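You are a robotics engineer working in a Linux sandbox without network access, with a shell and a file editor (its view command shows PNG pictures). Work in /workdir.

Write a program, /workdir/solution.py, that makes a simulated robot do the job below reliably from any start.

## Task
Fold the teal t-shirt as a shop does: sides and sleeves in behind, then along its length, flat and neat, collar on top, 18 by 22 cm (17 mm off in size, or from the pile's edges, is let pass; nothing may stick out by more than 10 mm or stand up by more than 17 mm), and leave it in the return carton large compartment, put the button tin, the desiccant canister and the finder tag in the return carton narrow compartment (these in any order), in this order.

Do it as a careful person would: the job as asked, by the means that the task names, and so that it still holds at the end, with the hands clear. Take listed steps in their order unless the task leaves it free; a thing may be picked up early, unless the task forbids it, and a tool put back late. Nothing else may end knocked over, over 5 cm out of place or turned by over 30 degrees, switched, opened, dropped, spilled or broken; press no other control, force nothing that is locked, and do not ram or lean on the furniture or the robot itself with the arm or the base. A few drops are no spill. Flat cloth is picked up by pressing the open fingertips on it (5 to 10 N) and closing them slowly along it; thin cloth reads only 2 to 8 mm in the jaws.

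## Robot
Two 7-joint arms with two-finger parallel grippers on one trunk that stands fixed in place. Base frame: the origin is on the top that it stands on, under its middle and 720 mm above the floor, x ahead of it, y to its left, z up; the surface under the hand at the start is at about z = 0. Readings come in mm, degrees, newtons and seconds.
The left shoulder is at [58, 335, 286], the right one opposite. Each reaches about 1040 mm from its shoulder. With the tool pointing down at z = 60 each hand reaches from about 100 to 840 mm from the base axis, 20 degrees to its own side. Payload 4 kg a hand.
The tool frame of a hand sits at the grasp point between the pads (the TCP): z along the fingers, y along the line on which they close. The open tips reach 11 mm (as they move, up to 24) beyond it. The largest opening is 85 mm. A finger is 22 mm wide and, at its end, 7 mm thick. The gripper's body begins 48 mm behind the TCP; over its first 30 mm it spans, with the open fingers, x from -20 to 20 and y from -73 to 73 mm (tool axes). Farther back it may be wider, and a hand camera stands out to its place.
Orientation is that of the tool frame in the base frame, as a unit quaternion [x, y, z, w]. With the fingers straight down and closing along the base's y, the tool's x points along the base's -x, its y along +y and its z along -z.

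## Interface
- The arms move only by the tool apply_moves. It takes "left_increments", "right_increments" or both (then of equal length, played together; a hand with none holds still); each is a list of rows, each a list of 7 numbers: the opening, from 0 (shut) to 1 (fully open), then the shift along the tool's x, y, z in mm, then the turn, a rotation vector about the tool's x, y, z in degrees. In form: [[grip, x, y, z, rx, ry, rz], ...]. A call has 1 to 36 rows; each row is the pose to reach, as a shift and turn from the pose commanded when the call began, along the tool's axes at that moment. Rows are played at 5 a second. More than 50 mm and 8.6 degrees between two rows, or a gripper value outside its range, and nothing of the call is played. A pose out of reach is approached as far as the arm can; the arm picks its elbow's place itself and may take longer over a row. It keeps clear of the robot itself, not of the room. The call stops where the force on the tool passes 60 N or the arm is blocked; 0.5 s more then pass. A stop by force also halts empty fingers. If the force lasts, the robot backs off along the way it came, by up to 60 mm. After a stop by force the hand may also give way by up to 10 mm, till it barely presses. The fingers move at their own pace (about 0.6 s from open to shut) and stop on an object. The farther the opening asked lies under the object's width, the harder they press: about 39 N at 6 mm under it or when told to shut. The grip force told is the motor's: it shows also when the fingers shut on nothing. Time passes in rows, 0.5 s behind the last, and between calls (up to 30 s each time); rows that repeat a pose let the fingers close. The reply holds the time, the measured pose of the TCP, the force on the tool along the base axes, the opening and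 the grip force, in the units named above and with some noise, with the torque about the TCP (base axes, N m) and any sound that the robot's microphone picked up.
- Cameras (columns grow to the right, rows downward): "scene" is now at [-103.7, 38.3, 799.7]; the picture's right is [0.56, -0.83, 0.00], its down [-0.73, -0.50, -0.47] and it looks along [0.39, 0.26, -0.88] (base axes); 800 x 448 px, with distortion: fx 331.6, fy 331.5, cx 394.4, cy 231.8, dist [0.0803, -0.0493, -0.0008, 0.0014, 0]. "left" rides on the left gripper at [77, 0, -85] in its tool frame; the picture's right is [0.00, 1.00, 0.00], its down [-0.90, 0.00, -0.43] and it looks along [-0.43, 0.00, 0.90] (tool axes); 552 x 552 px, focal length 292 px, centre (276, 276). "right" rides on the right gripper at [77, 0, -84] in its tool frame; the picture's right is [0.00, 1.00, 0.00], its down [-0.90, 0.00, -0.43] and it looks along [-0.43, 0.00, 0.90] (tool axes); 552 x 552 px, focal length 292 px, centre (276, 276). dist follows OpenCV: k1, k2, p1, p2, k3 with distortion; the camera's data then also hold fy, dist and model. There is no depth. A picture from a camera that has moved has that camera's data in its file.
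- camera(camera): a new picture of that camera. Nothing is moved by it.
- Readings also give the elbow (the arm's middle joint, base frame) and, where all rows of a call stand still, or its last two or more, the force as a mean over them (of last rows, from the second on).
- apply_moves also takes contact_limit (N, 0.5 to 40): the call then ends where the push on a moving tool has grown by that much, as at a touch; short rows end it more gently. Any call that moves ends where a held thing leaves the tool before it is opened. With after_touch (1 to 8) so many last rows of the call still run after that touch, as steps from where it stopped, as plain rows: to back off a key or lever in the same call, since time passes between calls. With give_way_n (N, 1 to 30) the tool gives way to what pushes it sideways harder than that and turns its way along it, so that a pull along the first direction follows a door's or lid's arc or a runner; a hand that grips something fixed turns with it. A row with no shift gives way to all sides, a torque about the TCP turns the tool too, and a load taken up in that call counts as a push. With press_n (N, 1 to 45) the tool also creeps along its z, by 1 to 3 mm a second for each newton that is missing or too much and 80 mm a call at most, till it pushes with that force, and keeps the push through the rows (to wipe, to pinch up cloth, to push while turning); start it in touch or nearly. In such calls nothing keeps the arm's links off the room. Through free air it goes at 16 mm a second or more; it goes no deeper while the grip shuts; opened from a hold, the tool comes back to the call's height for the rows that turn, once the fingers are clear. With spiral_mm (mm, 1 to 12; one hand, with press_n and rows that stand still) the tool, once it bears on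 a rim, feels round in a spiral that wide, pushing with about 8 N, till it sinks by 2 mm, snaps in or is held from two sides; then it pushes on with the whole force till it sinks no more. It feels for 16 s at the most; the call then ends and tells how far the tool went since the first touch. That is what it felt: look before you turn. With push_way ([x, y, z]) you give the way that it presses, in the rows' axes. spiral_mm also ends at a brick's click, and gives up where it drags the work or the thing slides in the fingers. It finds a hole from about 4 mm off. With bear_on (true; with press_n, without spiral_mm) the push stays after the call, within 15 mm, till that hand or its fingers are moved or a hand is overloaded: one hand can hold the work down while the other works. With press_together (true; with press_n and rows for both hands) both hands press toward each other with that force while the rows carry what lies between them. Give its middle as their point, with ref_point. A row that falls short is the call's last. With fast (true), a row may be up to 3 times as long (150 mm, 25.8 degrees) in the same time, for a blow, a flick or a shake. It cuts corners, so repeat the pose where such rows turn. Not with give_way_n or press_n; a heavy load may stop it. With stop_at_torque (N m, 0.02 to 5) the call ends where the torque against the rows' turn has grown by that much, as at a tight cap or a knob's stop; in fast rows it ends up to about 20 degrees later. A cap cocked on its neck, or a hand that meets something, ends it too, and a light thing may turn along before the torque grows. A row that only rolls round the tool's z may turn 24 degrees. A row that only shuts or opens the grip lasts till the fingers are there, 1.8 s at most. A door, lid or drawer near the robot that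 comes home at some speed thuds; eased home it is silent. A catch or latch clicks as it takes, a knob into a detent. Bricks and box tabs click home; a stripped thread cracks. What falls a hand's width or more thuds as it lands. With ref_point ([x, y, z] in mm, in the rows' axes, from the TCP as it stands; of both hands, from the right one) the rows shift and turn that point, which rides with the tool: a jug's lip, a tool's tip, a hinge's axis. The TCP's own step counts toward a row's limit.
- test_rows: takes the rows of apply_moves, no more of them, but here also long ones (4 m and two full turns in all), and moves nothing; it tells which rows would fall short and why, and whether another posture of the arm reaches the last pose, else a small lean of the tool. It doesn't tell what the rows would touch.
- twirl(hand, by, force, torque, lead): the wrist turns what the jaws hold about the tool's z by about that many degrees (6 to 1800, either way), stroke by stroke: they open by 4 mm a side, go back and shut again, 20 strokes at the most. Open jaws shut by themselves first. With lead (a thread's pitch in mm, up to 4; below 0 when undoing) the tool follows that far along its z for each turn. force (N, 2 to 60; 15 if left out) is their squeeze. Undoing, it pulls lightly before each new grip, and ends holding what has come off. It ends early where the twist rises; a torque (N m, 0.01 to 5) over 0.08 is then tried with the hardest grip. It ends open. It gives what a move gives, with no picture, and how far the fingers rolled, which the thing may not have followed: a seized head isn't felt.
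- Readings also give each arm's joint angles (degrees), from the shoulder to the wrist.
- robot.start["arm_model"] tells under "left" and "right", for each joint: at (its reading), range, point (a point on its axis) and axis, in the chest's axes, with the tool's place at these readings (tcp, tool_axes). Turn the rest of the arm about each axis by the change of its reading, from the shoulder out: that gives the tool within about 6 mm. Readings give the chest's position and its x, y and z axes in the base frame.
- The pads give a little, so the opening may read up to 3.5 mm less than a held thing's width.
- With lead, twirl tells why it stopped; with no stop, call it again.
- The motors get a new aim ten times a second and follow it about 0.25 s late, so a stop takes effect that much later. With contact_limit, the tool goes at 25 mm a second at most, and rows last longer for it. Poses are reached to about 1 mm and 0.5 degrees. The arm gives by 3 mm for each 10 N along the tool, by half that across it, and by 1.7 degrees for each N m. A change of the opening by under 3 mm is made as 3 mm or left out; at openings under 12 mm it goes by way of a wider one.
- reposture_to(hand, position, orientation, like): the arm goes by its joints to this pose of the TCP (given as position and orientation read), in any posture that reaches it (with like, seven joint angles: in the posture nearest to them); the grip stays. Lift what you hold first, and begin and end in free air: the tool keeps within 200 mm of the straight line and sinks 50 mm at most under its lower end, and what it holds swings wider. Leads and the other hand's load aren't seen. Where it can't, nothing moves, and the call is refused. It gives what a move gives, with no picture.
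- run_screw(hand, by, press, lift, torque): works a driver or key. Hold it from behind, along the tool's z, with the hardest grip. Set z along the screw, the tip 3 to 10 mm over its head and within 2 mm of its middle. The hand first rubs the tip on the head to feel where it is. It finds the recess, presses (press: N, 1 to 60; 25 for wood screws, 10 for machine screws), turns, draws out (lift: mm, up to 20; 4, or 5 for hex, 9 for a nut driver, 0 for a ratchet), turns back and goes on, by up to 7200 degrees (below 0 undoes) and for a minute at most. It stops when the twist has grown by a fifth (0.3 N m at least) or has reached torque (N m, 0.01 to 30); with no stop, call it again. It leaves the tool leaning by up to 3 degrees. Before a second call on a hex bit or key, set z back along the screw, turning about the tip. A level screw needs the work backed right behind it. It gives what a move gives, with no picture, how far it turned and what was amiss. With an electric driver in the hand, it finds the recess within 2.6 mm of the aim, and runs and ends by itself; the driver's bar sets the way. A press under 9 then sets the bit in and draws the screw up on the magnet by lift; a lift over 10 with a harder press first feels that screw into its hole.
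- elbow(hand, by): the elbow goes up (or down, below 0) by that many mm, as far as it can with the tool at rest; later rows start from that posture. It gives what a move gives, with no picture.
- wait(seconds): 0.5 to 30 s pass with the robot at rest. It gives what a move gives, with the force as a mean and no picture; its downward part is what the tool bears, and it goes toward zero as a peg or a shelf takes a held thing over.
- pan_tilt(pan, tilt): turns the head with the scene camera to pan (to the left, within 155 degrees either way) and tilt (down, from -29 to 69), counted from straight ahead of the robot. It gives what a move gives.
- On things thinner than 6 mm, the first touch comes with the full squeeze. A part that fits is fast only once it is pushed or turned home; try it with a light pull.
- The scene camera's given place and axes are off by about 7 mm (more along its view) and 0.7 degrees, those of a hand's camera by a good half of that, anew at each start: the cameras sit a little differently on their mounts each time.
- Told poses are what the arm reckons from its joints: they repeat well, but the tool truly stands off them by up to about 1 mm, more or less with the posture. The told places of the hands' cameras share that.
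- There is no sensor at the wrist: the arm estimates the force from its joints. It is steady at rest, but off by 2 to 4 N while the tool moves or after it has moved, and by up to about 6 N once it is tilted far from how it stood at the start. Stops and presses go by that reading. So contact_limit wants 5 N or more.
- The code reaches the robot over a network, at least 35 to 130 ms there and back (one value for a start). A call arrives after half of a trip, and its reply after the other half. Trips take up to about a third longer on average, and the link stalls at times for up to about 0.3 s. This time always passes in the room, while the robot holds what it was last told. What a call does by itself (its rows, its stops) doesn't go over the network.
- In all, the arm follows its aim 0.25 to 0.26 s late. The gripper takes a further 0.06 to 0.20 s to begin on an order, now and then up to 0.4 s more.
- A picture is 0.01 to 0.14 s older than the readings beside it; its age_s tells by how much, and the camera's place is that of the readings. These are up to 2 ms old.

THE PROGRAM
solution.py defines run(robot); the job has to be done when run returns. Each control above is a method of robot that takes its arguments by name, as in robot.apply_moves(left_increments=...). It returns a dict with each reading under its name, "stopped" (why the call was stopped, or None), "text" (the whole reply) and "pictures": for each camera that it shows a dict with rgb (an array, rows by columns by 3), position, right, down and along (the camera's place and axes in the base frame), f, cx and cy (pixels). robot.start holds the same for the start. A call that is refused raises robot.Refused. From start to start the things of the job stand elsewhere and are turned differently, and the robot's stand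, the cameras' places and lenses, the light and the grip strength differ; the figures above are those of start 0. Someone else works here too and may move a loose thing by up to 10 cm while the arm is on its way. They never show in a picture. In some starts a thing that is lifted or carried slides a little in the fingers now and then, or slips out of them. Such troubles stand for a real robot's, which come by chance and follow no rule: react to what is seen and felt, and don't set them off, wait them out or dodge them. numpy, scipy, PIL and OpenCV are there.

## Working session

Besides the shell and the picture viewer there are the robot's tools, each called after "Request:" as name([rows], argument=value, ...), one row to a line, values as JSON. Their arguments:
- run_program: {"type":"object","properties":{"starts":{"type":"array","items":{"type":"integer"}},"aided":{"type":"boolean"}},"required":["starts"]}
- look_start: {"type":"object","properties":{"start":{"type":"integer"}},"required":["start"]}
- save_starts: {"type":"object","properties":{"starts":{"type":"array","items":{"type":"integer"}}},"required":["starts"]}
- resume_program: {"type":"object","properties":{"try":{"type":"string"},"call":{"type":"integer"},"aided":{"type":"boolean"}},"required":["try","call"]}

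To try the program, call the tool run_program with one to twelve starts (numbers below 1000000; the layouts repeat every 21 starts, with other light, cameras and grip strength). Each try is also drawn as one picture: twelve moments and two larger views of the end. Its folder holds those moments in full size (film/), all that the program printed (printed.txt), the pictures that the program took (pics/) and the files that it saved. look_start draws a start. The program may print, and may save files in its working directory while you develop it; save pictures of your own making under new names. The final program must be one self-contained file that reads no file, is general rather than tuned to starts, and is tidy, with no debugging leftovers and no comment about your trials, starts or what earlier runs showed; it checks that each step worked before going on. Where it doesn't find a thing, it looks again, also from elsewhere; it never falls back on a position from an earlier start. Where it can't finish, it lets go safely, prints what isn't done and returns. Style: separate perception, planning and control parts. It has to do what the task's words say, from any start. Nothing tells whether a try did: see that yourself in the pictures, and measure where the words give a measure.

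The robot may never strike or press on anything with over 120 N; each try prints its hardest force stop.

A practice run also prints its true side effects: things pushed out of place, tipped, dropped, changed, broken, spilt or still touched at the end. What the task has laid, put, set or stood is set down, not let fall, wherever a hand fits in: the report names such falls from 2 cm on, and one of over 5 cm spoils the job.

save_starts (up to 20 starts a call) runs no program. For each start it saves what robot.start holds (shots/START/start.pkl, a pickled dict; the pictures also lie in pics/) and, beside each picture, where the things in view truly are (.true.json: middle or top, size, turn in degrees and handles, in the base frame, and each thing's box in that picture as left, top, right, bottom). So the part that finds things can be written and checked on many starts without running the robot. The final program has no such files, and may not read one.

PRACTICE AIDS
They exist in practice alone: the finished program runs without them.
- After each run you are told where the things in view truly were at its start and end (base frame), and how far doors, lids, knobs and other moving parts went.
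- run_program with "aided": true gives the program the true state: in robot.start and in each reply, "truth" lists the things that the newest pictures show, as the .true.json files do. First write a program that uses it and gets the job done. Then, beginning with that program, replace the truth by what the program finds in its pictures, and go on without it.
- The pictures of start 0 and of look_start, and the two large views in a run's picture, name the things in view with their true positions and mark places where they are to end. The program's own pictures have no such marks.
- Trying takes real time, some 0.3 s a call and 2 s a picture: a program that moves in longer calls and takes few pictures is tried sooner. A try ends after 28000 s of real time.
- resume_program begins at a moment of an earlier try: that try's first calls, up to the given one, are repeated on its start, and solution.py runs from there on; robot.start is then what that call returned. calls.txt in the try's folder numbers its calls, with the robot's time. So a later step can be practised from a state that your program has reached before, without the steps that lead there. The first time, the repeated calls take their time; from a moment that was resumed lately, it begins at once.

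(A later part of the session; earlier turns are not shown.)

View /workdir/view/b.png

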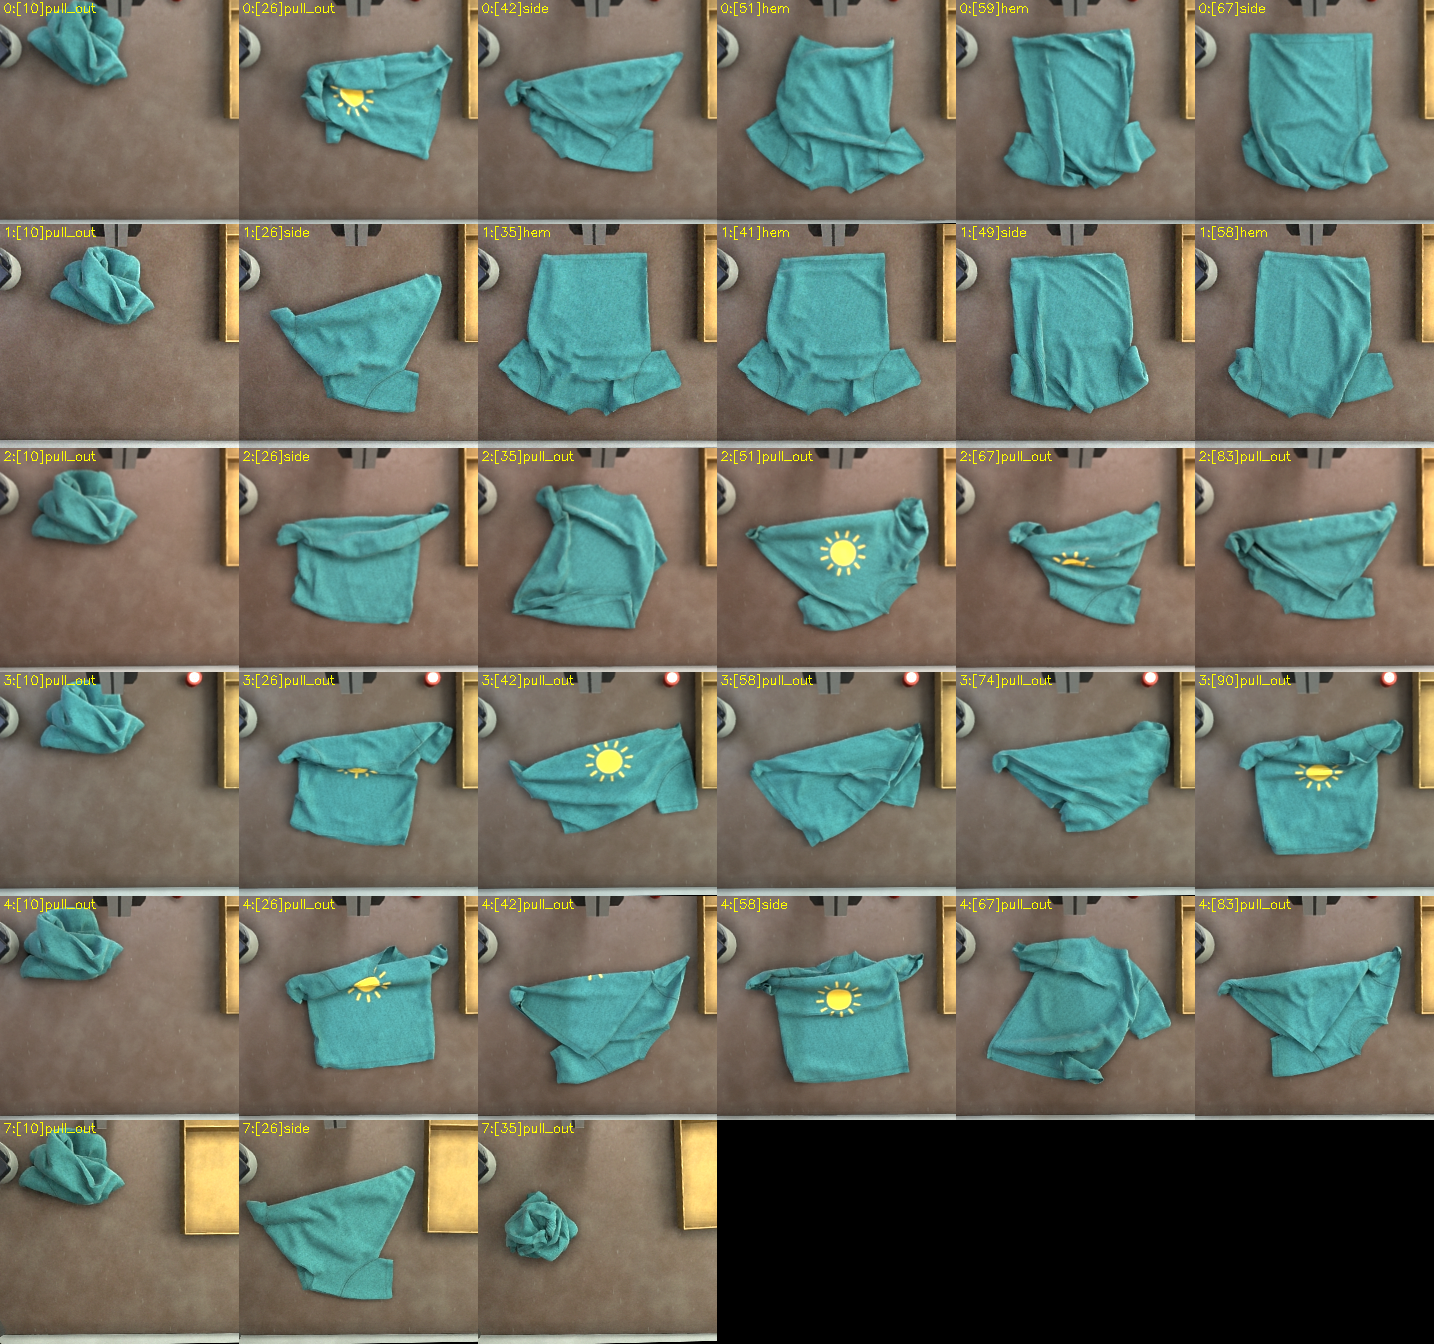

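View /workdir/view/a.png

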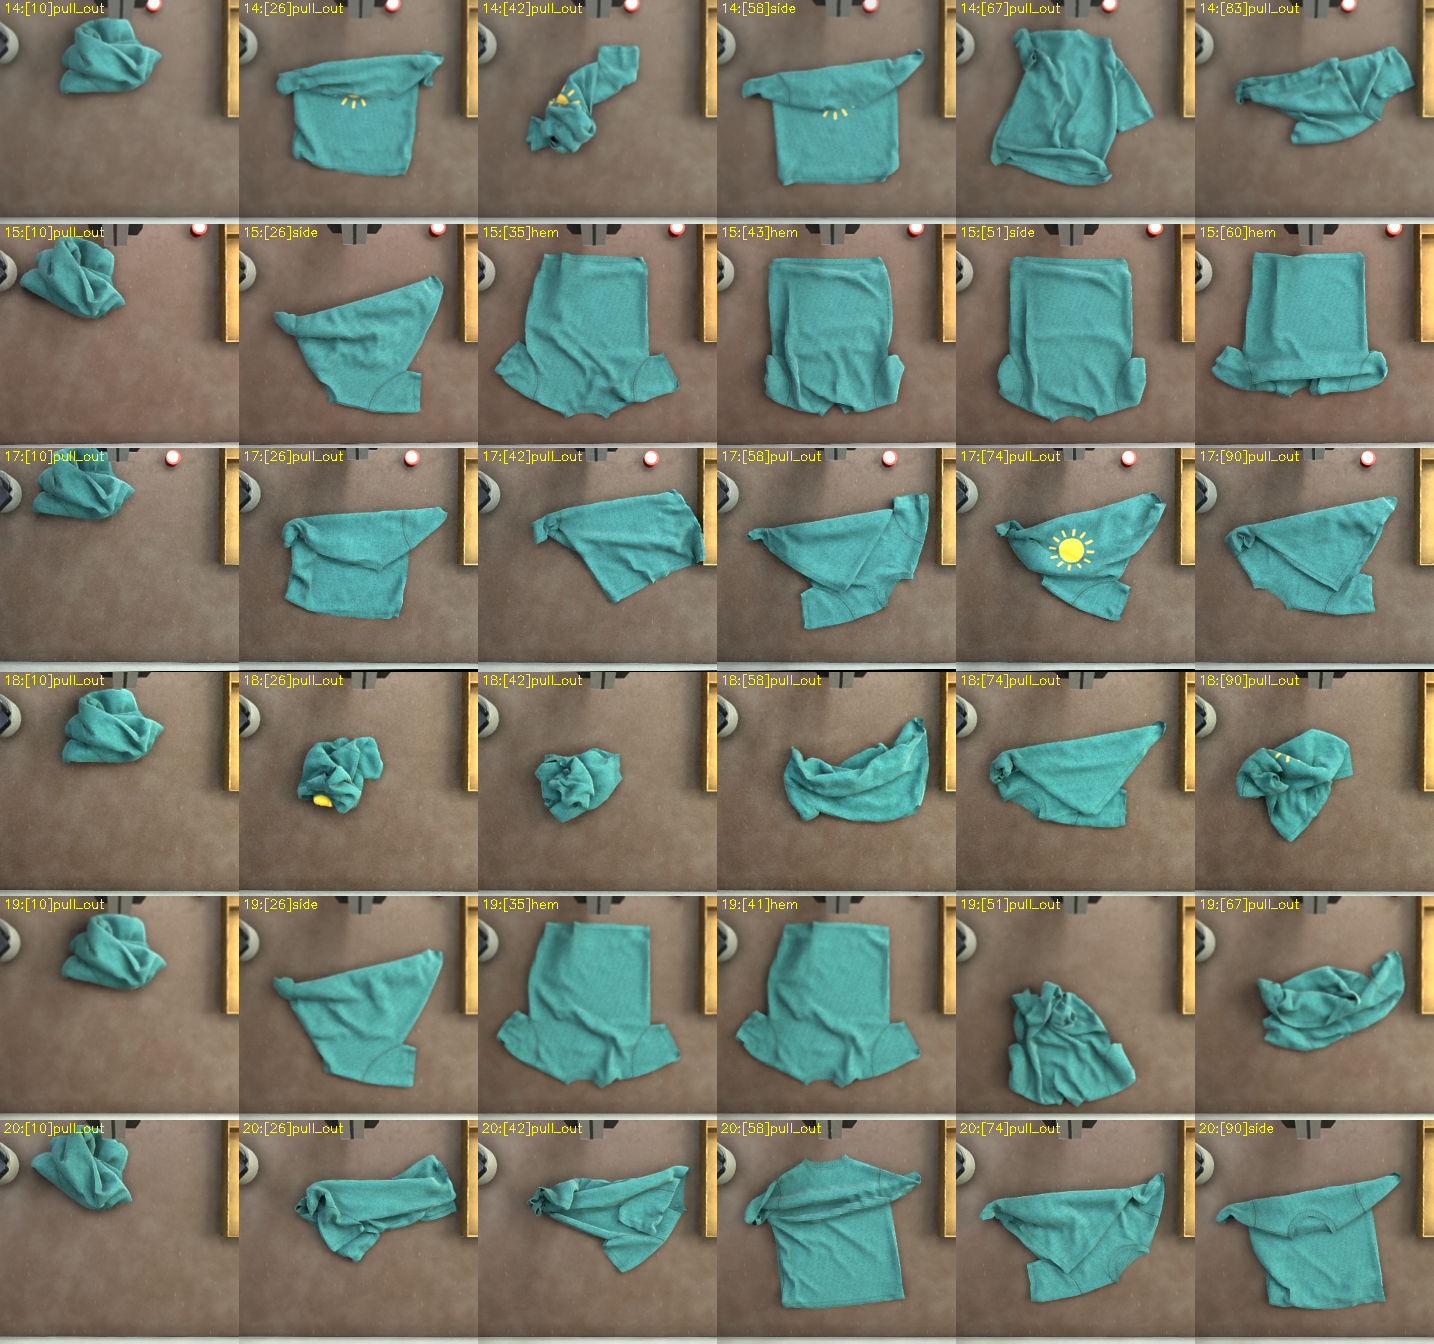

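```bash
cd /workdir && grep -h -B3 "PRINT t-shirt: the left" runs/026_start{0,1,2,14,17,18,19,7}/log.txt | grep -v -E "^--|PRINT" | cut -c1-135 | awk 'NR%3!=1' ; echo; sed -n '/^ *\[35\]/,/^ *\[43\]/p' runs/026_start15/log.txt | cut -c1-170; echo; sed -n '/^ *\[26\]/,/^ *\[50\]/p' runs/026_start7/log.txt | cut -c1-200; tail -12 runs/026_start7/joints.txt >/dev/null; grep -E "^(3[0-9]|4[0-9]) " runs/026_start7/joints.txt | cut -c1-140
```

```text
[63 1606 t=156.6] draw<lay_by_hem 18 L[454,-398,450] t0 l[0,-35] w1.7 F[-1,0,0] | R[164,-400,449] t0 l[0,-35] w1.9 F[1,1,-3] 
[64 1647 t=161.2] draw<lay_by_hem 16 L[450,36,5] t1 l[-6,3] w0.0 F[-1,0,0] | R[161,31,6] t1 l[0,0] w1.9 F[1,0,0] 
[37 980 t=92.6] pinch<lay_by_hem 4 L[423,48,4] t3 l[-9,6] w39.2 F[1,-1,8] | R[181,44,2] t-13 l[0,0] w37.2 F[0,1,4] 
[38 1001 t=94.0] pinch<lay_by_hem 4 L[423,30,3] t3 l[-9,6] w0.4 F[-1,1,5] | R[177,27,2] t-13 l[0,0] w2.8 F[-1,3,4] 
[93 2274 t=246.6] pinch<pull_out 4 L[486,-93,3] t-71 l[0,0] w32.6 F[-1,0,7] | R[81,-312,67] t-60 l[0,0] w3.7 F[0,0,-1] 
[94 2284 t=247.9] pinch<pull_out 4 L[472,-98,3] t-71 l[0,0] w0.0 F[-1,1,9] | R[81,-312,67] t-60 l[0,0] w3.7 F[0,0,-1] 
[36 1034 t=81.3] pinch<pull_out 4 L[406,3,3] t-42 l[-3,6] w32.7 F[-1,1,8] | R[77,-310,66] t119 l[0,0] w4.5 F[2,1,-2] 
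[37 1053 t=82.7] pinch<pull_out 4 L[396,-10,2] t-42 l[-3,6] w0.0 F[-1,2,3] | R[77,-310,66] t119 l[0,0] w4.5 F[2,1,-2] 
[22 654 t=49.8] draw<pull_out 18 L[603,-350,349] t-22 l[6,-6] w2.0 F[-1,-1,0] | R[218,-338,350] t121 l[0,0] w5.6 F[-2,-1,1] 
[23 725 t=53.5] draw<pull_out 12 L[520,-9,11] t-23 l[0,0] w0.0 F[0,0,2] | R[149,-112,20] t121 l[0,0] w5.6 F[0,0,0] 
[20 692 t=47.6] pinch<pull_out 4 L[339,-41,4] t-32 l[0,6] w32.8 F[-1,0,13] | R[80,-308,67] t120 l[0,0] w5.2 F[-1,1,0] 
[21 724 t=48.9] pinch<pull_out 4 L[331,-53,3] t-32 l[0,6] w0.0 F[-1,2,8] | R[80,-308,67] t120 l[0,0] w5.2 F[-1,1,0] 
[36 1250 t=86.2] pinch<pull_out 4 L[364,-69,2] t-44 l[0,0] w32.0 F[0,1,7] | R[80,-307,66] t120 l[0,0] w4.4 F[-1,1,-1] 
[37 1266 t=87.6] pinch<pull_out 4 L[353,-80,2] t-43 l[0,0] w0.0 F[-1,4,6] | R[80,-307,66] t120 l[0,0] w4.4 F[-1,1,-1] 
[84 2237 t=214.2] pinch<pull_out 4 L[396,-56,3] t-52 l[0,0] w32.8 F[-1,1,9] | R[79,-308,67] t-60 l[0,0] w4.0 F[-2,0,0] 
[85 2250 t=215.5] pinch<pull_out 4 L[385,-65,3] t-52 l[0,0] w0.0 F[0,3,6] | R[79,-308,67] t-60 l[0,0] w4.0 F[-2,0,0] 
[37 977 t=89.2] pinch<lay_by_hem 4 L[430,43,5] t1 l[-9,6] w38.7 F[2,1,9] | R[191,53,2] t-16 l[0,0] w36.9 F[-1,-1,3] 
[38 996 t=90.6] pinch<lay_by_hem 4 L[430,25,3] t1 l[-9,6] w0.0 F[-2,1,6] | R[186,36,2] t-16 l[0,0] w2.4 F[1,2,3] 
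[29 784 t=67.4] pinch<lay_by_side 4 L[444,-30,2] t-116 l[0,0] w2.2 F[3,3,7] | R[383,-334,2] t64 l[0,0] w2.9 F[1,1,3] 
[30 842 t=72.3] draw<lay_by_side 19 L[415,20,445] t-89 l[0,0] w0.0 F[1,0,-1] | R[420,-281,524] t91 l[27,0] w2.9 F[0,0,0] 
[47 1289 t=110.8] draw<pull_out 15 L[214,-155,168] t-51 l[0,-2] w0.0 F[1,0,-1] | R[90,-309,156] t121 l[0,0] w6.5 F[-1,0,1] 
   NOTE left hand out of reach,approached as far as the arm can: row 1 (row 1: the arm would meet the robot's body; short by 20.0 mm an

     [35] left k [[199,28,2],[418,28,2],[517,-308,3],[66,-262,4]] neck [282,-363,2] top 26.0 open 0.89
[36 1046 t=90.5] pinch<lay_by_hem 13 L[428,37,122] t2 l[-6,9] w38.4 F[2,-1,0] | R[191,47,120] t-16 l[0,0] w37.5 F[1,-1,-1] 
[37 1055 t=92.0] pinch<lay_by_hem 4 L[429,36,4] t2 l[-6,9] w39.2 F[1,-2,8] | R[191,47,2] t-16 l[0,0] w37.5 F[0,0,4] 
[38 1076 t=93.4] pinch<lay_by_hem 4 L[429,19,3] t2 l[-6,9] w1.7 F[0,0,4] | R[185,30,2] t-16 l[0,0] w2.5 F[0,1,2] 
[39 1134 t=97.6] draw<lay_by_hem 18 L[445,-409,450] t-1 l[0,-35] w1.7 F[0,-4,0] | R[156,-406,451] t-1 l[0,-35] w2.5 F[2,1,-1] 
[40 1175 t=101.4] draw<lay_by_hem 16 L[449,25,5] t-0 l[-6,3] w1.7 F[1,-2,4] | R[161,28,5] t-1 l[0,0] w2.5 F[1,0,0] 
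[41 1191 t=103.3] release<lay_by_hem 5 L[450,24,100] t-0 l[-6,3] w42.8 F[2,-1,1] | R[161,27,101] t-1 l[0,0] w42.3 F[0,1,-2] 
[42 1198 t=106.5] look<survey 12 L[304,-110,458] t-91 l[0,-10] w0.0 F[2,-2,0] | R[56,-333,200] t29 l[0,0] w42.3 F[0,-1,-2] 
     [43] left k [[151,18,2],[421,25,2],[440,-276,1],[148,-267,1]] neck [312,-334,2] top 37.0 open 0.82

     [26] left k [[289,-192,2],[460,-24,2],[386,-348,1],[62,-129,12]] neck [153,-272,3] top 35.0 open 0.58
[27 753 t=64.5] pinch<lay_by_side 11 L[459,-36,120] t-115 l[0,0] w36.0 F[1,0,0] | R[399,-341,120] t64 l[0,0] w36.4 F[-2,-2,2] 
[28 761 t=66.0] pinch<lay_by_side 4 L[459,-36,3] t-116 l[0,0] w40.0 F[1,1,5] | R[399,-342,2] t64 l[0,0] w36.4 F[0,-2,4] 
[29 784 t=67.4] pinch<lay_by_side 4 L[444,-30,2] t-116 l[0,0] w2.2 F[3,3,7] | R[383,-334,2] t64 l[0,0] w2.9 F[1,1,3] 
[30 842 t=72.3] draw<lay_by_side 19 L[415,20,445] t-89 l[0,0] w0.0 F[1,0,-1] | R[420,-281,524] t91 l[27,0] w2.9 F[0,0,0] 
PRINT t-shirt: the left hand has no hold of the t-shirt
[31 861 t=74.3] release<put_down 6 L[416,21,541] t-89 l[6,-12] w33.8 F[1,1,-2] | R[420,-281,523] t91 l[27,0] w2.9 F[0,0,0] 
[32 933 t=79.6] put_down<spread 23 L[416,21,540] t-89 l[6,-12] w33.8 F[1,0,-2] | R[177,-167,41] t1 l[0,0] w2.5 F[0,0,3] 
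[33 975 t=81.6] release<put_down 5 L[416,21,540] t-89 l[6,-12] w33.8 F[1,0,-1] | R[178,-167,135] t1 l[0,0] w33.5 F[0,-2,0] 
[34 986 t=84.0] look<survey 5 L[268,-98,459] t-89 l[0,-10] w0.0 F[1,1,-1] | R[67,-326,199] t31 l[0,0] w33.5 F[1,-1,1] 
     [35] left k [[176,-231,2],[168,-226,23],[179,-180,84],[139,-98,1]] neck [99,-214,14] top 90.0 open 0.15
[36 993 t=87.5] pull_out<spread 12 L[595,130,361] t1 l[0,0] w0.0 F[0,0,-1] | R[67,-326,200] t31 l[0,0] w33.5 F[1,-1,1] 
[37 996 t=89.1] pinch<pull_out 5 L[594,131,361] t1 l[0,0] w0.0 F[1,0,-1] | R[107,-207,120] t47 l[0,0] w51.1 F[0,-2,0] 
[38 1026 t=91.1] pinch<pull_out 4 L[594,131,361] t1 l[0,0] w0.0 F[1,0,-1] | R[110,-208,3] t47 l[1,0] w52.9 F[0,-2,12] 
[39 1074 t=93.3] pinch<pull_out 4 L[594,131,361] t1 l[0,0] w0.0 F[1,0,-1] | R[110,-208,4] t47 l[1,0] w8.3 F[1,0,11] 
[40 1160 t=99.3] draw<pull_out 22 L[594,131,361] t1 l[0,0] w0.0 F[1,0,-1] | R[432,-43,560] t118 l[36,12] w6.8 F[-1,1,0] 
[41 1202 t=103.1] draw<pull_out 16 L[535,70,381] t-89 l[0,0] w0.0 F[2,0,0] | R[85,-309,123] t121 l[0,0] w6.5 F[1,-1,0] 
[42 1219 t=104.8] pull_out<spread 5 L[342,-48,359] t-89 l[1,-10] w0.0 F[2,1,0] | R[85,-308,123] t121 l[0,0] w6.5 F[1,0,0] 
     [43] left k [[171,-269,3],[110,-306,80],[109,-235,145],[149,-282,5]] neck [86,-311,125] top 172.0 open 0.15
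[44 1251 t=107.3] pinch<pull_out 9 L[215,-154,168] t-51 l[0,-2] w28.1 F[1,0,-1] | R[85,-308,123] t121 l[0,0] w6.5 F[1,0,0] 
   NOTE left hand out of reach,approached as far as the arm can: row 8 (row 8: the arm would meet the robot's body; short by 22.0 mm and 3.0 degrees)
[45 1266 t=108.6] pinch<pull_out 5 L[214,-154,169] t-51 l[0,-2] w32.0 F[1,0,-1] | R[85,-308,123] t121 l[0,0] w6.5 F[1,0,0] 
   NOTE left hand out of reach,approached as far as the arm can: row 1 (row 1: the arm would meet the robot's body; short by 42.0 mm and 3.0 degrees)
[46 1275 t=109.5] pinch<pull_out 7 L[214,-154,168] t-51 l[0,-2] w32.0 F[1,0,-1] | R[85,-308,123] t121 l[0,0] w6.5 F[1,0,0] 
   NOTE left hand out of reach,approached as far as the arm can: row 1 (row 1: the arm would meet the robot's body; short by 43.0 mm and 2.0 degrees)
[47 1289 t=110.8] draw<pull_out 15 L[214,-155,168] t-51 l[0,-2] w0.0 F[1,0,-1] | R[90,-309,156] t121 l[0,0] w6.5 F[-1,0,1] 
   NOTE left hand out of reach,approached as far as the arm can: row 1 (row 1: the arm would meet the robot's body; short by 20.0 mm and 3.0 degrees)
PRINT t-shirt: the left hand has no hold of the t-shirt
[48 1314 t=113.5] release<put_down 5 L[214,-156,261] t-50 l[0,-2] w33.8 F[1,-1,-1] | R[90,-309,156] t121 l[0,0] w6.5 F[-1,1,1] 
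[49 1348 t=117.1] put_down<spread 21 L[214,-156,261] t-50 l[0,-2] w33.8 F[1,-1,-1] | R[91,-309,157] t121 l[0,0] w6.5 F[-1,0,-1] stopped in row 1 (right hand): the arm was blocked (upper arm on somethi
   NOTE the right upper arm leant on something,up to 24 N
PRINT t-shirt: stopped in row 1 (right hand): the arm was blocked (upper arm on something outside); the commanded pose is now the measured one
[50 1365 t=119.1] release<put_down 5 L[214,-156,357] t-50 l[0,-2] w34.6 F[2,0,-1] | R[91,-309,157] t121 l[0,0] w6.5 F[-1,0,-1] 
[51 1394 t=121.8] put_down<dev 22 L[221,-156,366] t-49 l[-1,-4] w32.0 F[8,13,17] | R[133,-230,230] t52 l[1,0] w4.7 F[-5,-13,-19] 
   NOTE right hand out of reach,approached as far as the arm can: row 10 (row 10: the arm would meet the other arm; short by 11.0 mm and 6.0 degrees)
[52 1413 t=123.6] release<put_down 5 L[224,-159,385] t-48 l[-4,-9] w35.3 F[1,0,2] | R[122,-236,259] t52 l[-4,-1] w33.5 F[-2,-4,-10] stopped in row 5 (left hand): the force on the tool passed its limit
PRINT stopped in row 5 (left hand): the force on the tool passed its limit at 77 N (the readings are from after the stop) (hand on the other arm); the commanded pose is now the measured one
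[53 1420 t=126.1] look<see_carton 9 L[586,46,356] t-87 l[-2,-14] w0.0 F[2,0,-1] | R[66,-328,200] t31 l[0,-1] w33.5 F[0,1,0] 
     [54] left k [[146,-269,2],[162,-282,6],[248,-179,46],[107,-245,3]] neck [160,-262,71] top 96.0 open 0.16
[55 1423 t=128.5] look<search 4 L[546,203,349] t-89 l[0,-10] w0.0 F[2,1,0] | R[66,-327,200] t31 l[0,-1] w33.5 F[0,1,0] 
     [56] left k [[146,-269,2],[162,-282,6],[248,-179,46],[107,-245,3]] neck [160,-262,71] top 96.0 open 0.16 but [458,219,10] 0 des [552,201,17] 0 fin [674,194,11] 0 ret [627,2,27] 3
[57 1428 t=132.2] pick_up<dev 13 L[458,220,79] t1 l[-15,0] w59.8 F[2,0,2] | R[66,-328,200] t31 l[0,-1] w33.5 F[1,1,0] 
     [58] left k [[146,-269,2],[162,-282,6],[248,-179,46],[107,-245,3]] neck [160,-262,71] top 96.0 open 0.16 but [458,219,10] 0 des [552,201,17] 0 fin [674,194,11] 0 ret [627,2,27] 3
[59 1431 t=133.2] pick_up<dev 1 L[455,218,48] t1 l[-15,0] w59.8 F[3,1,1] | R[66,-327,200] t31 l[0,-1] w33.5 F[1,1,0] 
[60 1433 t=135.5] pick_up<dev 1 L[455,219,8] t1 l[-15,0] w59.8 F[2,-1,0] | R[66,-327,200] t31 l[0,-1] w33.5 F[1,1,0] 
[61 1435 t=136.7] pick_up<dev 3 L[456,218,10] t1 l[-15,0] w37.1 F[1,-1,-2] | R[66,-327,200] t31 l[0,-1] w33.5 F[1,1,1] 
[62 1437 t=138.5] pick_up<dev 2 L[456,219,58] t1 l[-15,0] w37.1 F[1,0,0] | R[66,-328,200] t31 l[0,-1] w33.5 F[1,1,0] 
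[63 1442 t=141.6] set_down<dev 12 L[551,133,57] t-86 l[-1,15] w37.1 F[0,-1,0] | R[66,-327,200] t31 l[0,-1] w33.5 F[1,0,0] 
[64 1445 t=144.0] set_down<dev 2 L[551,134,13] t-86 l[-1,15] w37.1 F[0,0,4] | R[66,-327,200] t31 l[0,-1] w33.5 F[1,1,1] 
[65 1447 t=145.9] set_down<dev 6 L[551,134,101] t-86 l[-1,15] w47.9 F[1,2,-1] | R[66,-327,200] t31 l[0,-1] w33.5 F[1,0,0] 
[66 1449 t=147.9] look<see_carton 7 L[626,59,359] t-89 l[0,-10] w0.0 F[2,1,-1] | R[67,-327,200] t31 l[0,-1] w33.5 F[1,1,0] 
     [67] left k [[146,-269,2],[162,-282,6],[248,-179,46],[107,-245,3]] neck [160,-262,71] top 96.0 open 0.16
[68 1453 t=149.7] look<search 4 L[544,196,349] t-89 l[0,-10] w0.0 F[4,1,-1] | R[67,-327,200] t31 l[0,-1] w33.5 F[1,1,1] 
     [69] left k [[146,-269,2],[162,-282,6],[248,-179,46],[107,-245,3]] neck [160,-262,71] top 96.0 open 0.16 but [552,132,14] 0 des [552,201,17] 0 fin [674,194,11] 0 ret [628,-3,18] 0
[70 1457 t=152.2] pick_up<dev 8 L[551,204,82] t-44 l[0,0] w47.5 F[0,0,0] | R[66,-328,200] t31 l[0,-1] w33.5 F[1,1,1] 
     [71] left k [[146,-269,2],[162,-282,6],[248,-179,46],[107,-245,3]] neck [160,-262,71] top 96.0 open 0.16 but [552,132,14] 0 des [552,201,17] 0 fin [674,194,11] 0 ret [628,-3,18] 0
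[72 1460 t=153.3] pick_up<dev 1 L[549,207,53] t-44 l[0,0] w47.5 F[2,0,1] | R[66,-328,200] t31 l[0,-1] w33.5 F[1,1,1] 
[73 1462 t=155.6] pick_up<dev 1 L[548,208,12] t-44 l[0,0] w47.5 F[2,0,0] | R[66,-328,200] t31 l[0,-1] w33.5 F[0,1,0] 
[74 1463 t=157.3] pick_up<dev 3 L[549,207,13] t-44 l[0,0] w25.6 F[2,0,-1] | R[66,-328,200] t31 l[0,-1] w33.5 F[0,1,0] 
[75 1465 t=158.4] pick_up<dev 2 L[549,207,62] t-44 l[0,0] w25.6 F[1,1,0] | R[67,-327,200] t31 l[0,-1] w33.5 F[1,1,0] 
[76 1468 t=160.3] set_down<dev 6 L[687,134,61] t-85 l[0,0] w25.6 F[1,0,-1] | R[66,-328,200] t31 l[0,-1] w33.5 F[0,1,1] 
[77 1471 t=162.8] set_down<dev 2 L[687,134,17] t-86 l[0,0] w25.6 F[-1,-1,5] | R[66,-327,200] t31 l[0,-1] w33.5 F[1,1,1] 
[78 1473 t=164.6] set_down<dev 6 L[687,134,105] t-85 l[0,0] w36.7 F[0,0,-1] | R[67,-327,200] t31 l[0,-1] w33.5 F[1,1,0] 
[79 1475 t=166.8] look<see_carton 7 L[626,52,359] t-89 l[0,-10] w0.0 F[1,0,-1] | R[66,-327,200] t31 l[0,-1] w33.5 F[1,1,0] 
     [80] left k [[146,-269,2],[162,-282,6],[248,-179,46],[107,-245,3]] neck [160,-262,71] top 96.0 open 0.16
[81 1479 t=169.2] look<search 4 L[544,196,349] t-89 l[0,-10] w0.0 F[2,0,0] | R[67,-327,200] t31 l[0,-1] w33.5 F[0,1,1] 
     [82] left k [[146,-269,2],[162,-282,6],[248,-179,46],[107,-245,3]] neck [160,-262,71] top 96.0 open 0.16 but [552,132,14] 0 des [687,129,21] 0 fin [674,194,11] 0 ret [629,-4,18] 0
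[83 1483 t=172.4] pick_up<dev 8 L[675,196,80] t-77 l[0,0] w49.7 F[2,0,-1] | R[66,-327,200] t31 l[0,-1] w33.5 F[0,1,1] 
     [84] left k [[146,-269,2],[162,-282,6],[248,-179,46],[107,-245,3]] neck [160,-262,71] top 96.0 open 0.16 but [552,132,14] 0 des [687,129,21] 0 fin [674,194,11] 0 ret [629,-4,18] 0 gre [795,-214,7
[85 1488 t=176.2] pick_up<dev 11 L[804,318,80] t1 l[0,0] w71.6 F[2,-1,-1] | R[67,-327,200] t31 l[0,-1] w33.5 F[0,1,0] 
     [86] left k [[146,-269,2],[162,-282,6],[248,-179,46],[107,-245,3]] neck [160,-262,71] top 96.0 open 0.16 but [552,132,14] 0 des [687,129,21] 0 fin [674,194,11] 0 ret [629,-4,18] 0
PRINT finder tag: it is no longer where it was
[87 1491 t=177.8] put_down<dev 4 L[803,317,180] t1 l[0,0] w67.7 F[1,-1,-1] | R[66,-327,200] t31 l[0,-1] w33.5 F[0,1,1] 
[88 1494 t=181.0] look<see_carton 12 L[627,52,359] t-89 l[0,-10] w0.0 F[2,0,0] | R[66,-327,200] t31 l[0,-1] w33.5 F[0,1,0] 
     [89] left k [[146,-269,2],[162,-282,6],[248,-179,46],[107,-245,3]] neck [160,-262,71] top 96.0 open 0.16
[90 1497 t=183.4] look<search 4 L[545,195,349] t-89 l[0,-10] w0.0 F[2,-1,0] | R[66,-327,200] t31 l[0,-1] w33.5 F[0,1,0] 
     [91] left k [[146,-269,2],[162,-282,6],[248,-179,46],[107,-245,3]] neck [160,-262,71] top 96.0 open 0.16 but [552,132,14] 0 des [687,129,21] 0 fin [674,194,11] 0 ret [629,-4,18] 0
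[92 1501 t=186.0] pick_up<dev 8 L[675,194,79] t-78 l[0,0] w50.0 F[0,1,-1] | R[66,-328,200] t31 l[0,-1] w33.5 F[0,1,1] 
     [93] left k [[146,-269,2],[162,-282,6],[248,-179,46],[107,-245,3]] neck [160,-262,71] top 96.0 open 0.16 but [552,132,14] 0 des [687,129,21] 0 fin [674,194,11] 0 ret [629,-4,18] 0 gre [795,-214,7
[94 1506 t=189.8] pick_up<dev 11 L[804,316,80] t1 l[0,0] w72.0 F[2,1,0] | R[66,-327,200] t31 l[0,-1] w33.5 F[1,1,1] 
     [95] left k [[146,-269,2],[162,-282,6],[248,-179,46],[107,-245,3]] neck [160,-262,71] top 96.0 open 0.16 but [552,132,14] 0 des [687,129,21] 0 fin [674,194,11] 0 ret [629,-4,18] 0
PRINT finder tag: it is no longer where it was
[96 1509 t=192.2] put_down<dev 4 L[804,316,179] t1 l[0,0] w68.0 F[3,0,1] | R[66,-327,200] t31 l[0,-1] w33.5 F[0,1,1] 
[97 1512 t=195.2] look<see_carton 12 L[626,51,359] t-89 l[0,-10] w0.0 F[2,0,-1] | R[66,-327,200] t31 l[0,-1] w33.5 F[0,1,0] 
     [98] left k [[146,-269,2],[162,-282,6],[248,-179,46],[107,-245,3]] neck [160,-262,71] top 96.0 open 0.16
[99 1516 t=197.8] look<search 4 L[545,195,348] t-89 l[0,-10] w0.0 F[1,0,0] | R[66,-327,200] t31 l[0,-1] w33.5 F[0,1,0] 
     [100] left k [[146,-269,2],[162,-282,6],[248,-179,46],[107,-245,3]] neck [160,-262,71] top 96.0 open 0.16 but [552,132,14] 0 des [687,129,21] 0 fin [674,194,11] 0 ret [629,-4,18] 0
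[101 1521 t=201.0] pick_up<dev 8 L[674,195,80] t-78 l[0,0] w49.7 F[2,0,-1] | R[66,-327,200] t31 l[0,-1] w33.5 F[0,1,1] 
     [102] left k [[146,-269,2],[162,-282,6],[248,-179,46],[107,-245,3]] neck [160,-262,71] top 96.0 open 0.16 but [552,132,14] 0 des [687,129,21] 0 fin [674,194,11] 0 ret [629,-4,18] 0 gre [795,-214,
[103 1526 t=204.0] pick_up<dev 11 L[803,314,80] t1 l[0,0] w72.7 F[2,0,-1] | R[66,-328,200] t31 l[0,-1] w33.5 F[0,1,1] 
     [104] left k [[146,-269,2],[162,-282,6],[248,-179,46],[107,-245,3]] neck [160,-262,71] top 96.0 open 0.16 but [552,132,14] 0 des [687,129,21] 0 fin [674,194,11] 0 ret [629,-4,18] 0
PRINT finder tag: it is no longer where it was
[105 1529 t=206.3] put_down<dev 4 L[803,315,179] t1 l[0,0] w68.8 F[3,0,0] | R[66,-327,200] t31 l[0,-1] w33.5 F[0,1,0] 
[106 1533 t=210.1] look<see_carton 12 L[627,52,358] t-89 l[0,-10] w0.0 F[2,1,0] | R[67,-327,200] t31 l[0,-1] w33.5 F[0,1,1] 
     [107] left k [[146,-269,2],[162,-282,6],[248,-179,46],[107,-245,3]] neck [160,-262,71] top 96.0 open 0.16
[108 1537 t=211.8] look<search 4 L[544,196,348] t-89 l[0,-10] w0.0 F[2,-1,0] | R[66,-327,200] t31 l[0,-1] w33.5 F[0,1,0] 
     [109] left k [[146,-269,2],[162,-282,6],[248,-179,46],[107,-245,3]] neck [160,-262,71] top 96.0 open 0.16 but [552,132,14] 0 des [687,129,21] 0 fin [674,194,11] 0 ret [629,-4,18] 0
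[110 1540 t=215.0] pick_up<dev 8 L[674,195,80] t-80 l[0,0] w49.7 F[0,2,-1] | R[66,-327,200] t31 l[0,-1] w33.5 F[0,1,1] 
     [111] left k [[146,-269,2],[162,-282,6],[248,-179,46],[107,-245,3]] neck [160,-262,71] top 96.0 open 0.16 but [552,132,14] 0 des [687,129,21] 0 fin [674,194,11] 0 ret [629,-4,18] 0 gre [795,-214,
[112 1544 t=218.2] pick_up<dev 12 L[802,318,80] t1 l[0,0] w72.7 F[2,0,-1] | R[67,-327,200] t31 l[0,-1] w33.5 F[0,1,1] 
     [113] left k [[146,-269,2],[162,-282,6],[248,-179,46],[107,-245,3]] neck [160,-262,71] top 96.0 open 0.16 but [552,132,14] 0 des [687,129,21] 0 fin [674,194,11] 0 ret [629,-4,18] 0
PRINT finder tag: it is no longer where it was
[114 1547 t=220.6] put_down<dev 4 L[802,318,180] t1 l[0,0] w68.8 F[3,0,-1] | R[66,-328,200] t31 l[0,-1] w33.5 F[1,1,0] 
PRINT the finder tag could not be put in
[115 1551 t=223.7] look<see_carton 12 L[627,52,358] t-89 l[0,-10] w0.0 F[1,0,0] | R[66,-328,200] t31 l[0,-1] w33.5 F[1,1,1] 
     [116] left k [[146,-269,2],[162,-282,6],[248,-179,46],[107,-245,3]] neck [160,-262,71] top 96.0 open 0.16
30 draw Lq[-60,-17,-40,86,-12,107,62]e[151,163,687] Rq[50,27,16,33,-11,94,95]e[-1,-264,661]
31 release Lq[-59,-20,-24,72,-21,116,68]e[134,162,681] Rq[50,27,16,33,-11,94,95]e[-1,-264,661]
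32 put_down Lq[-59,-20,-24,72,-21,116,68]e[134,162,681] Rq[74,32,17,118,-17,32,1]e[10,-171,641]
33 release Lq[-59,-20,-24,72,-21,116,68]e[134,162,681] Rq[78,21,21,112,-10,48,-5]e[-57,-197,677]
34 look Lq[-52,-27,-48,82,-29,108,39]e[79,174,657] Rq[60,-1,26,124,0,56,42]e[-191,-281,707]
36 pull_out Lq[-79,4,-48,90,3,88,-14]e[291,210,706] Rq[60,-1,26,124,0,56,42]e[-192,-282,707]
37 pinch Lq[-80,4,-48,90,3,88,-14]e[289,209,706] Rq[72,15,17,126,-7,40,42]e[-91,-231,692]
38 pinch Lq[-80,4,-48,90,2,88,-14]e[289,209,706] Rq[63,33,7,134,-16,14,51]e[29,-210,638]
39 pinch Lq[-80,4,-48,90,2,88,-14]e[289,209,706] Rq[63,32,7,133,-16,15,51]e[25,-212,642]
40 draw Lq[-80,4,-48,90,2,88,-14]e[289,209,706] Rq[68,27,5,32,-2,83,101]e[-13,-207,661]
41 draw Lq[-82,-5,-54,91,-4,92,71]e[237,172,704] Rq[44,10,8,130,-3,39,131]e[-114,-283,700]
42 pull_out Lq[-69,-36,-40,106,-32,99,72]e[44,95,623] Rq[44,10,8,130,-2,40,131]e[-114,-282,700]
44 pinch Lq[-84,-79,-52,114,-64,117,33]e[-54,-61,358] Rq[44,10,8,130,-2,40,131]e[-114,-282,700]
45 pinch Lq[-83,-79,-52,114,-64,117,33]e[-54,-61,359] Rq[44,10,8,130,-2,40,131]e[-114,-282,700]
46 pinch Lq[-83,-79,-52,114,-64,117,33]e[-54,-61,359] Rq[44,10,8,130,-2,40,131]e[-114,-282,700]
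47 draw Lq[-83,-79,-52,114,-64,117,33]e[-54,-61,358] Rq[44,7,7,126,-2,47,130]e[-139,-282,703]
48 release Lq[-80,-65,-52,103,-55,115,25]e[-43,-22,459] Rq[44,7,7,126,-2,47,130]e[-139,-282,703]
49 put_down Lq[-80,-65,-52,103,-55,115,25]e[-43,-22,459] Rq[-17,17,-66,124,21,50,104]e[-143,-384,690]
```

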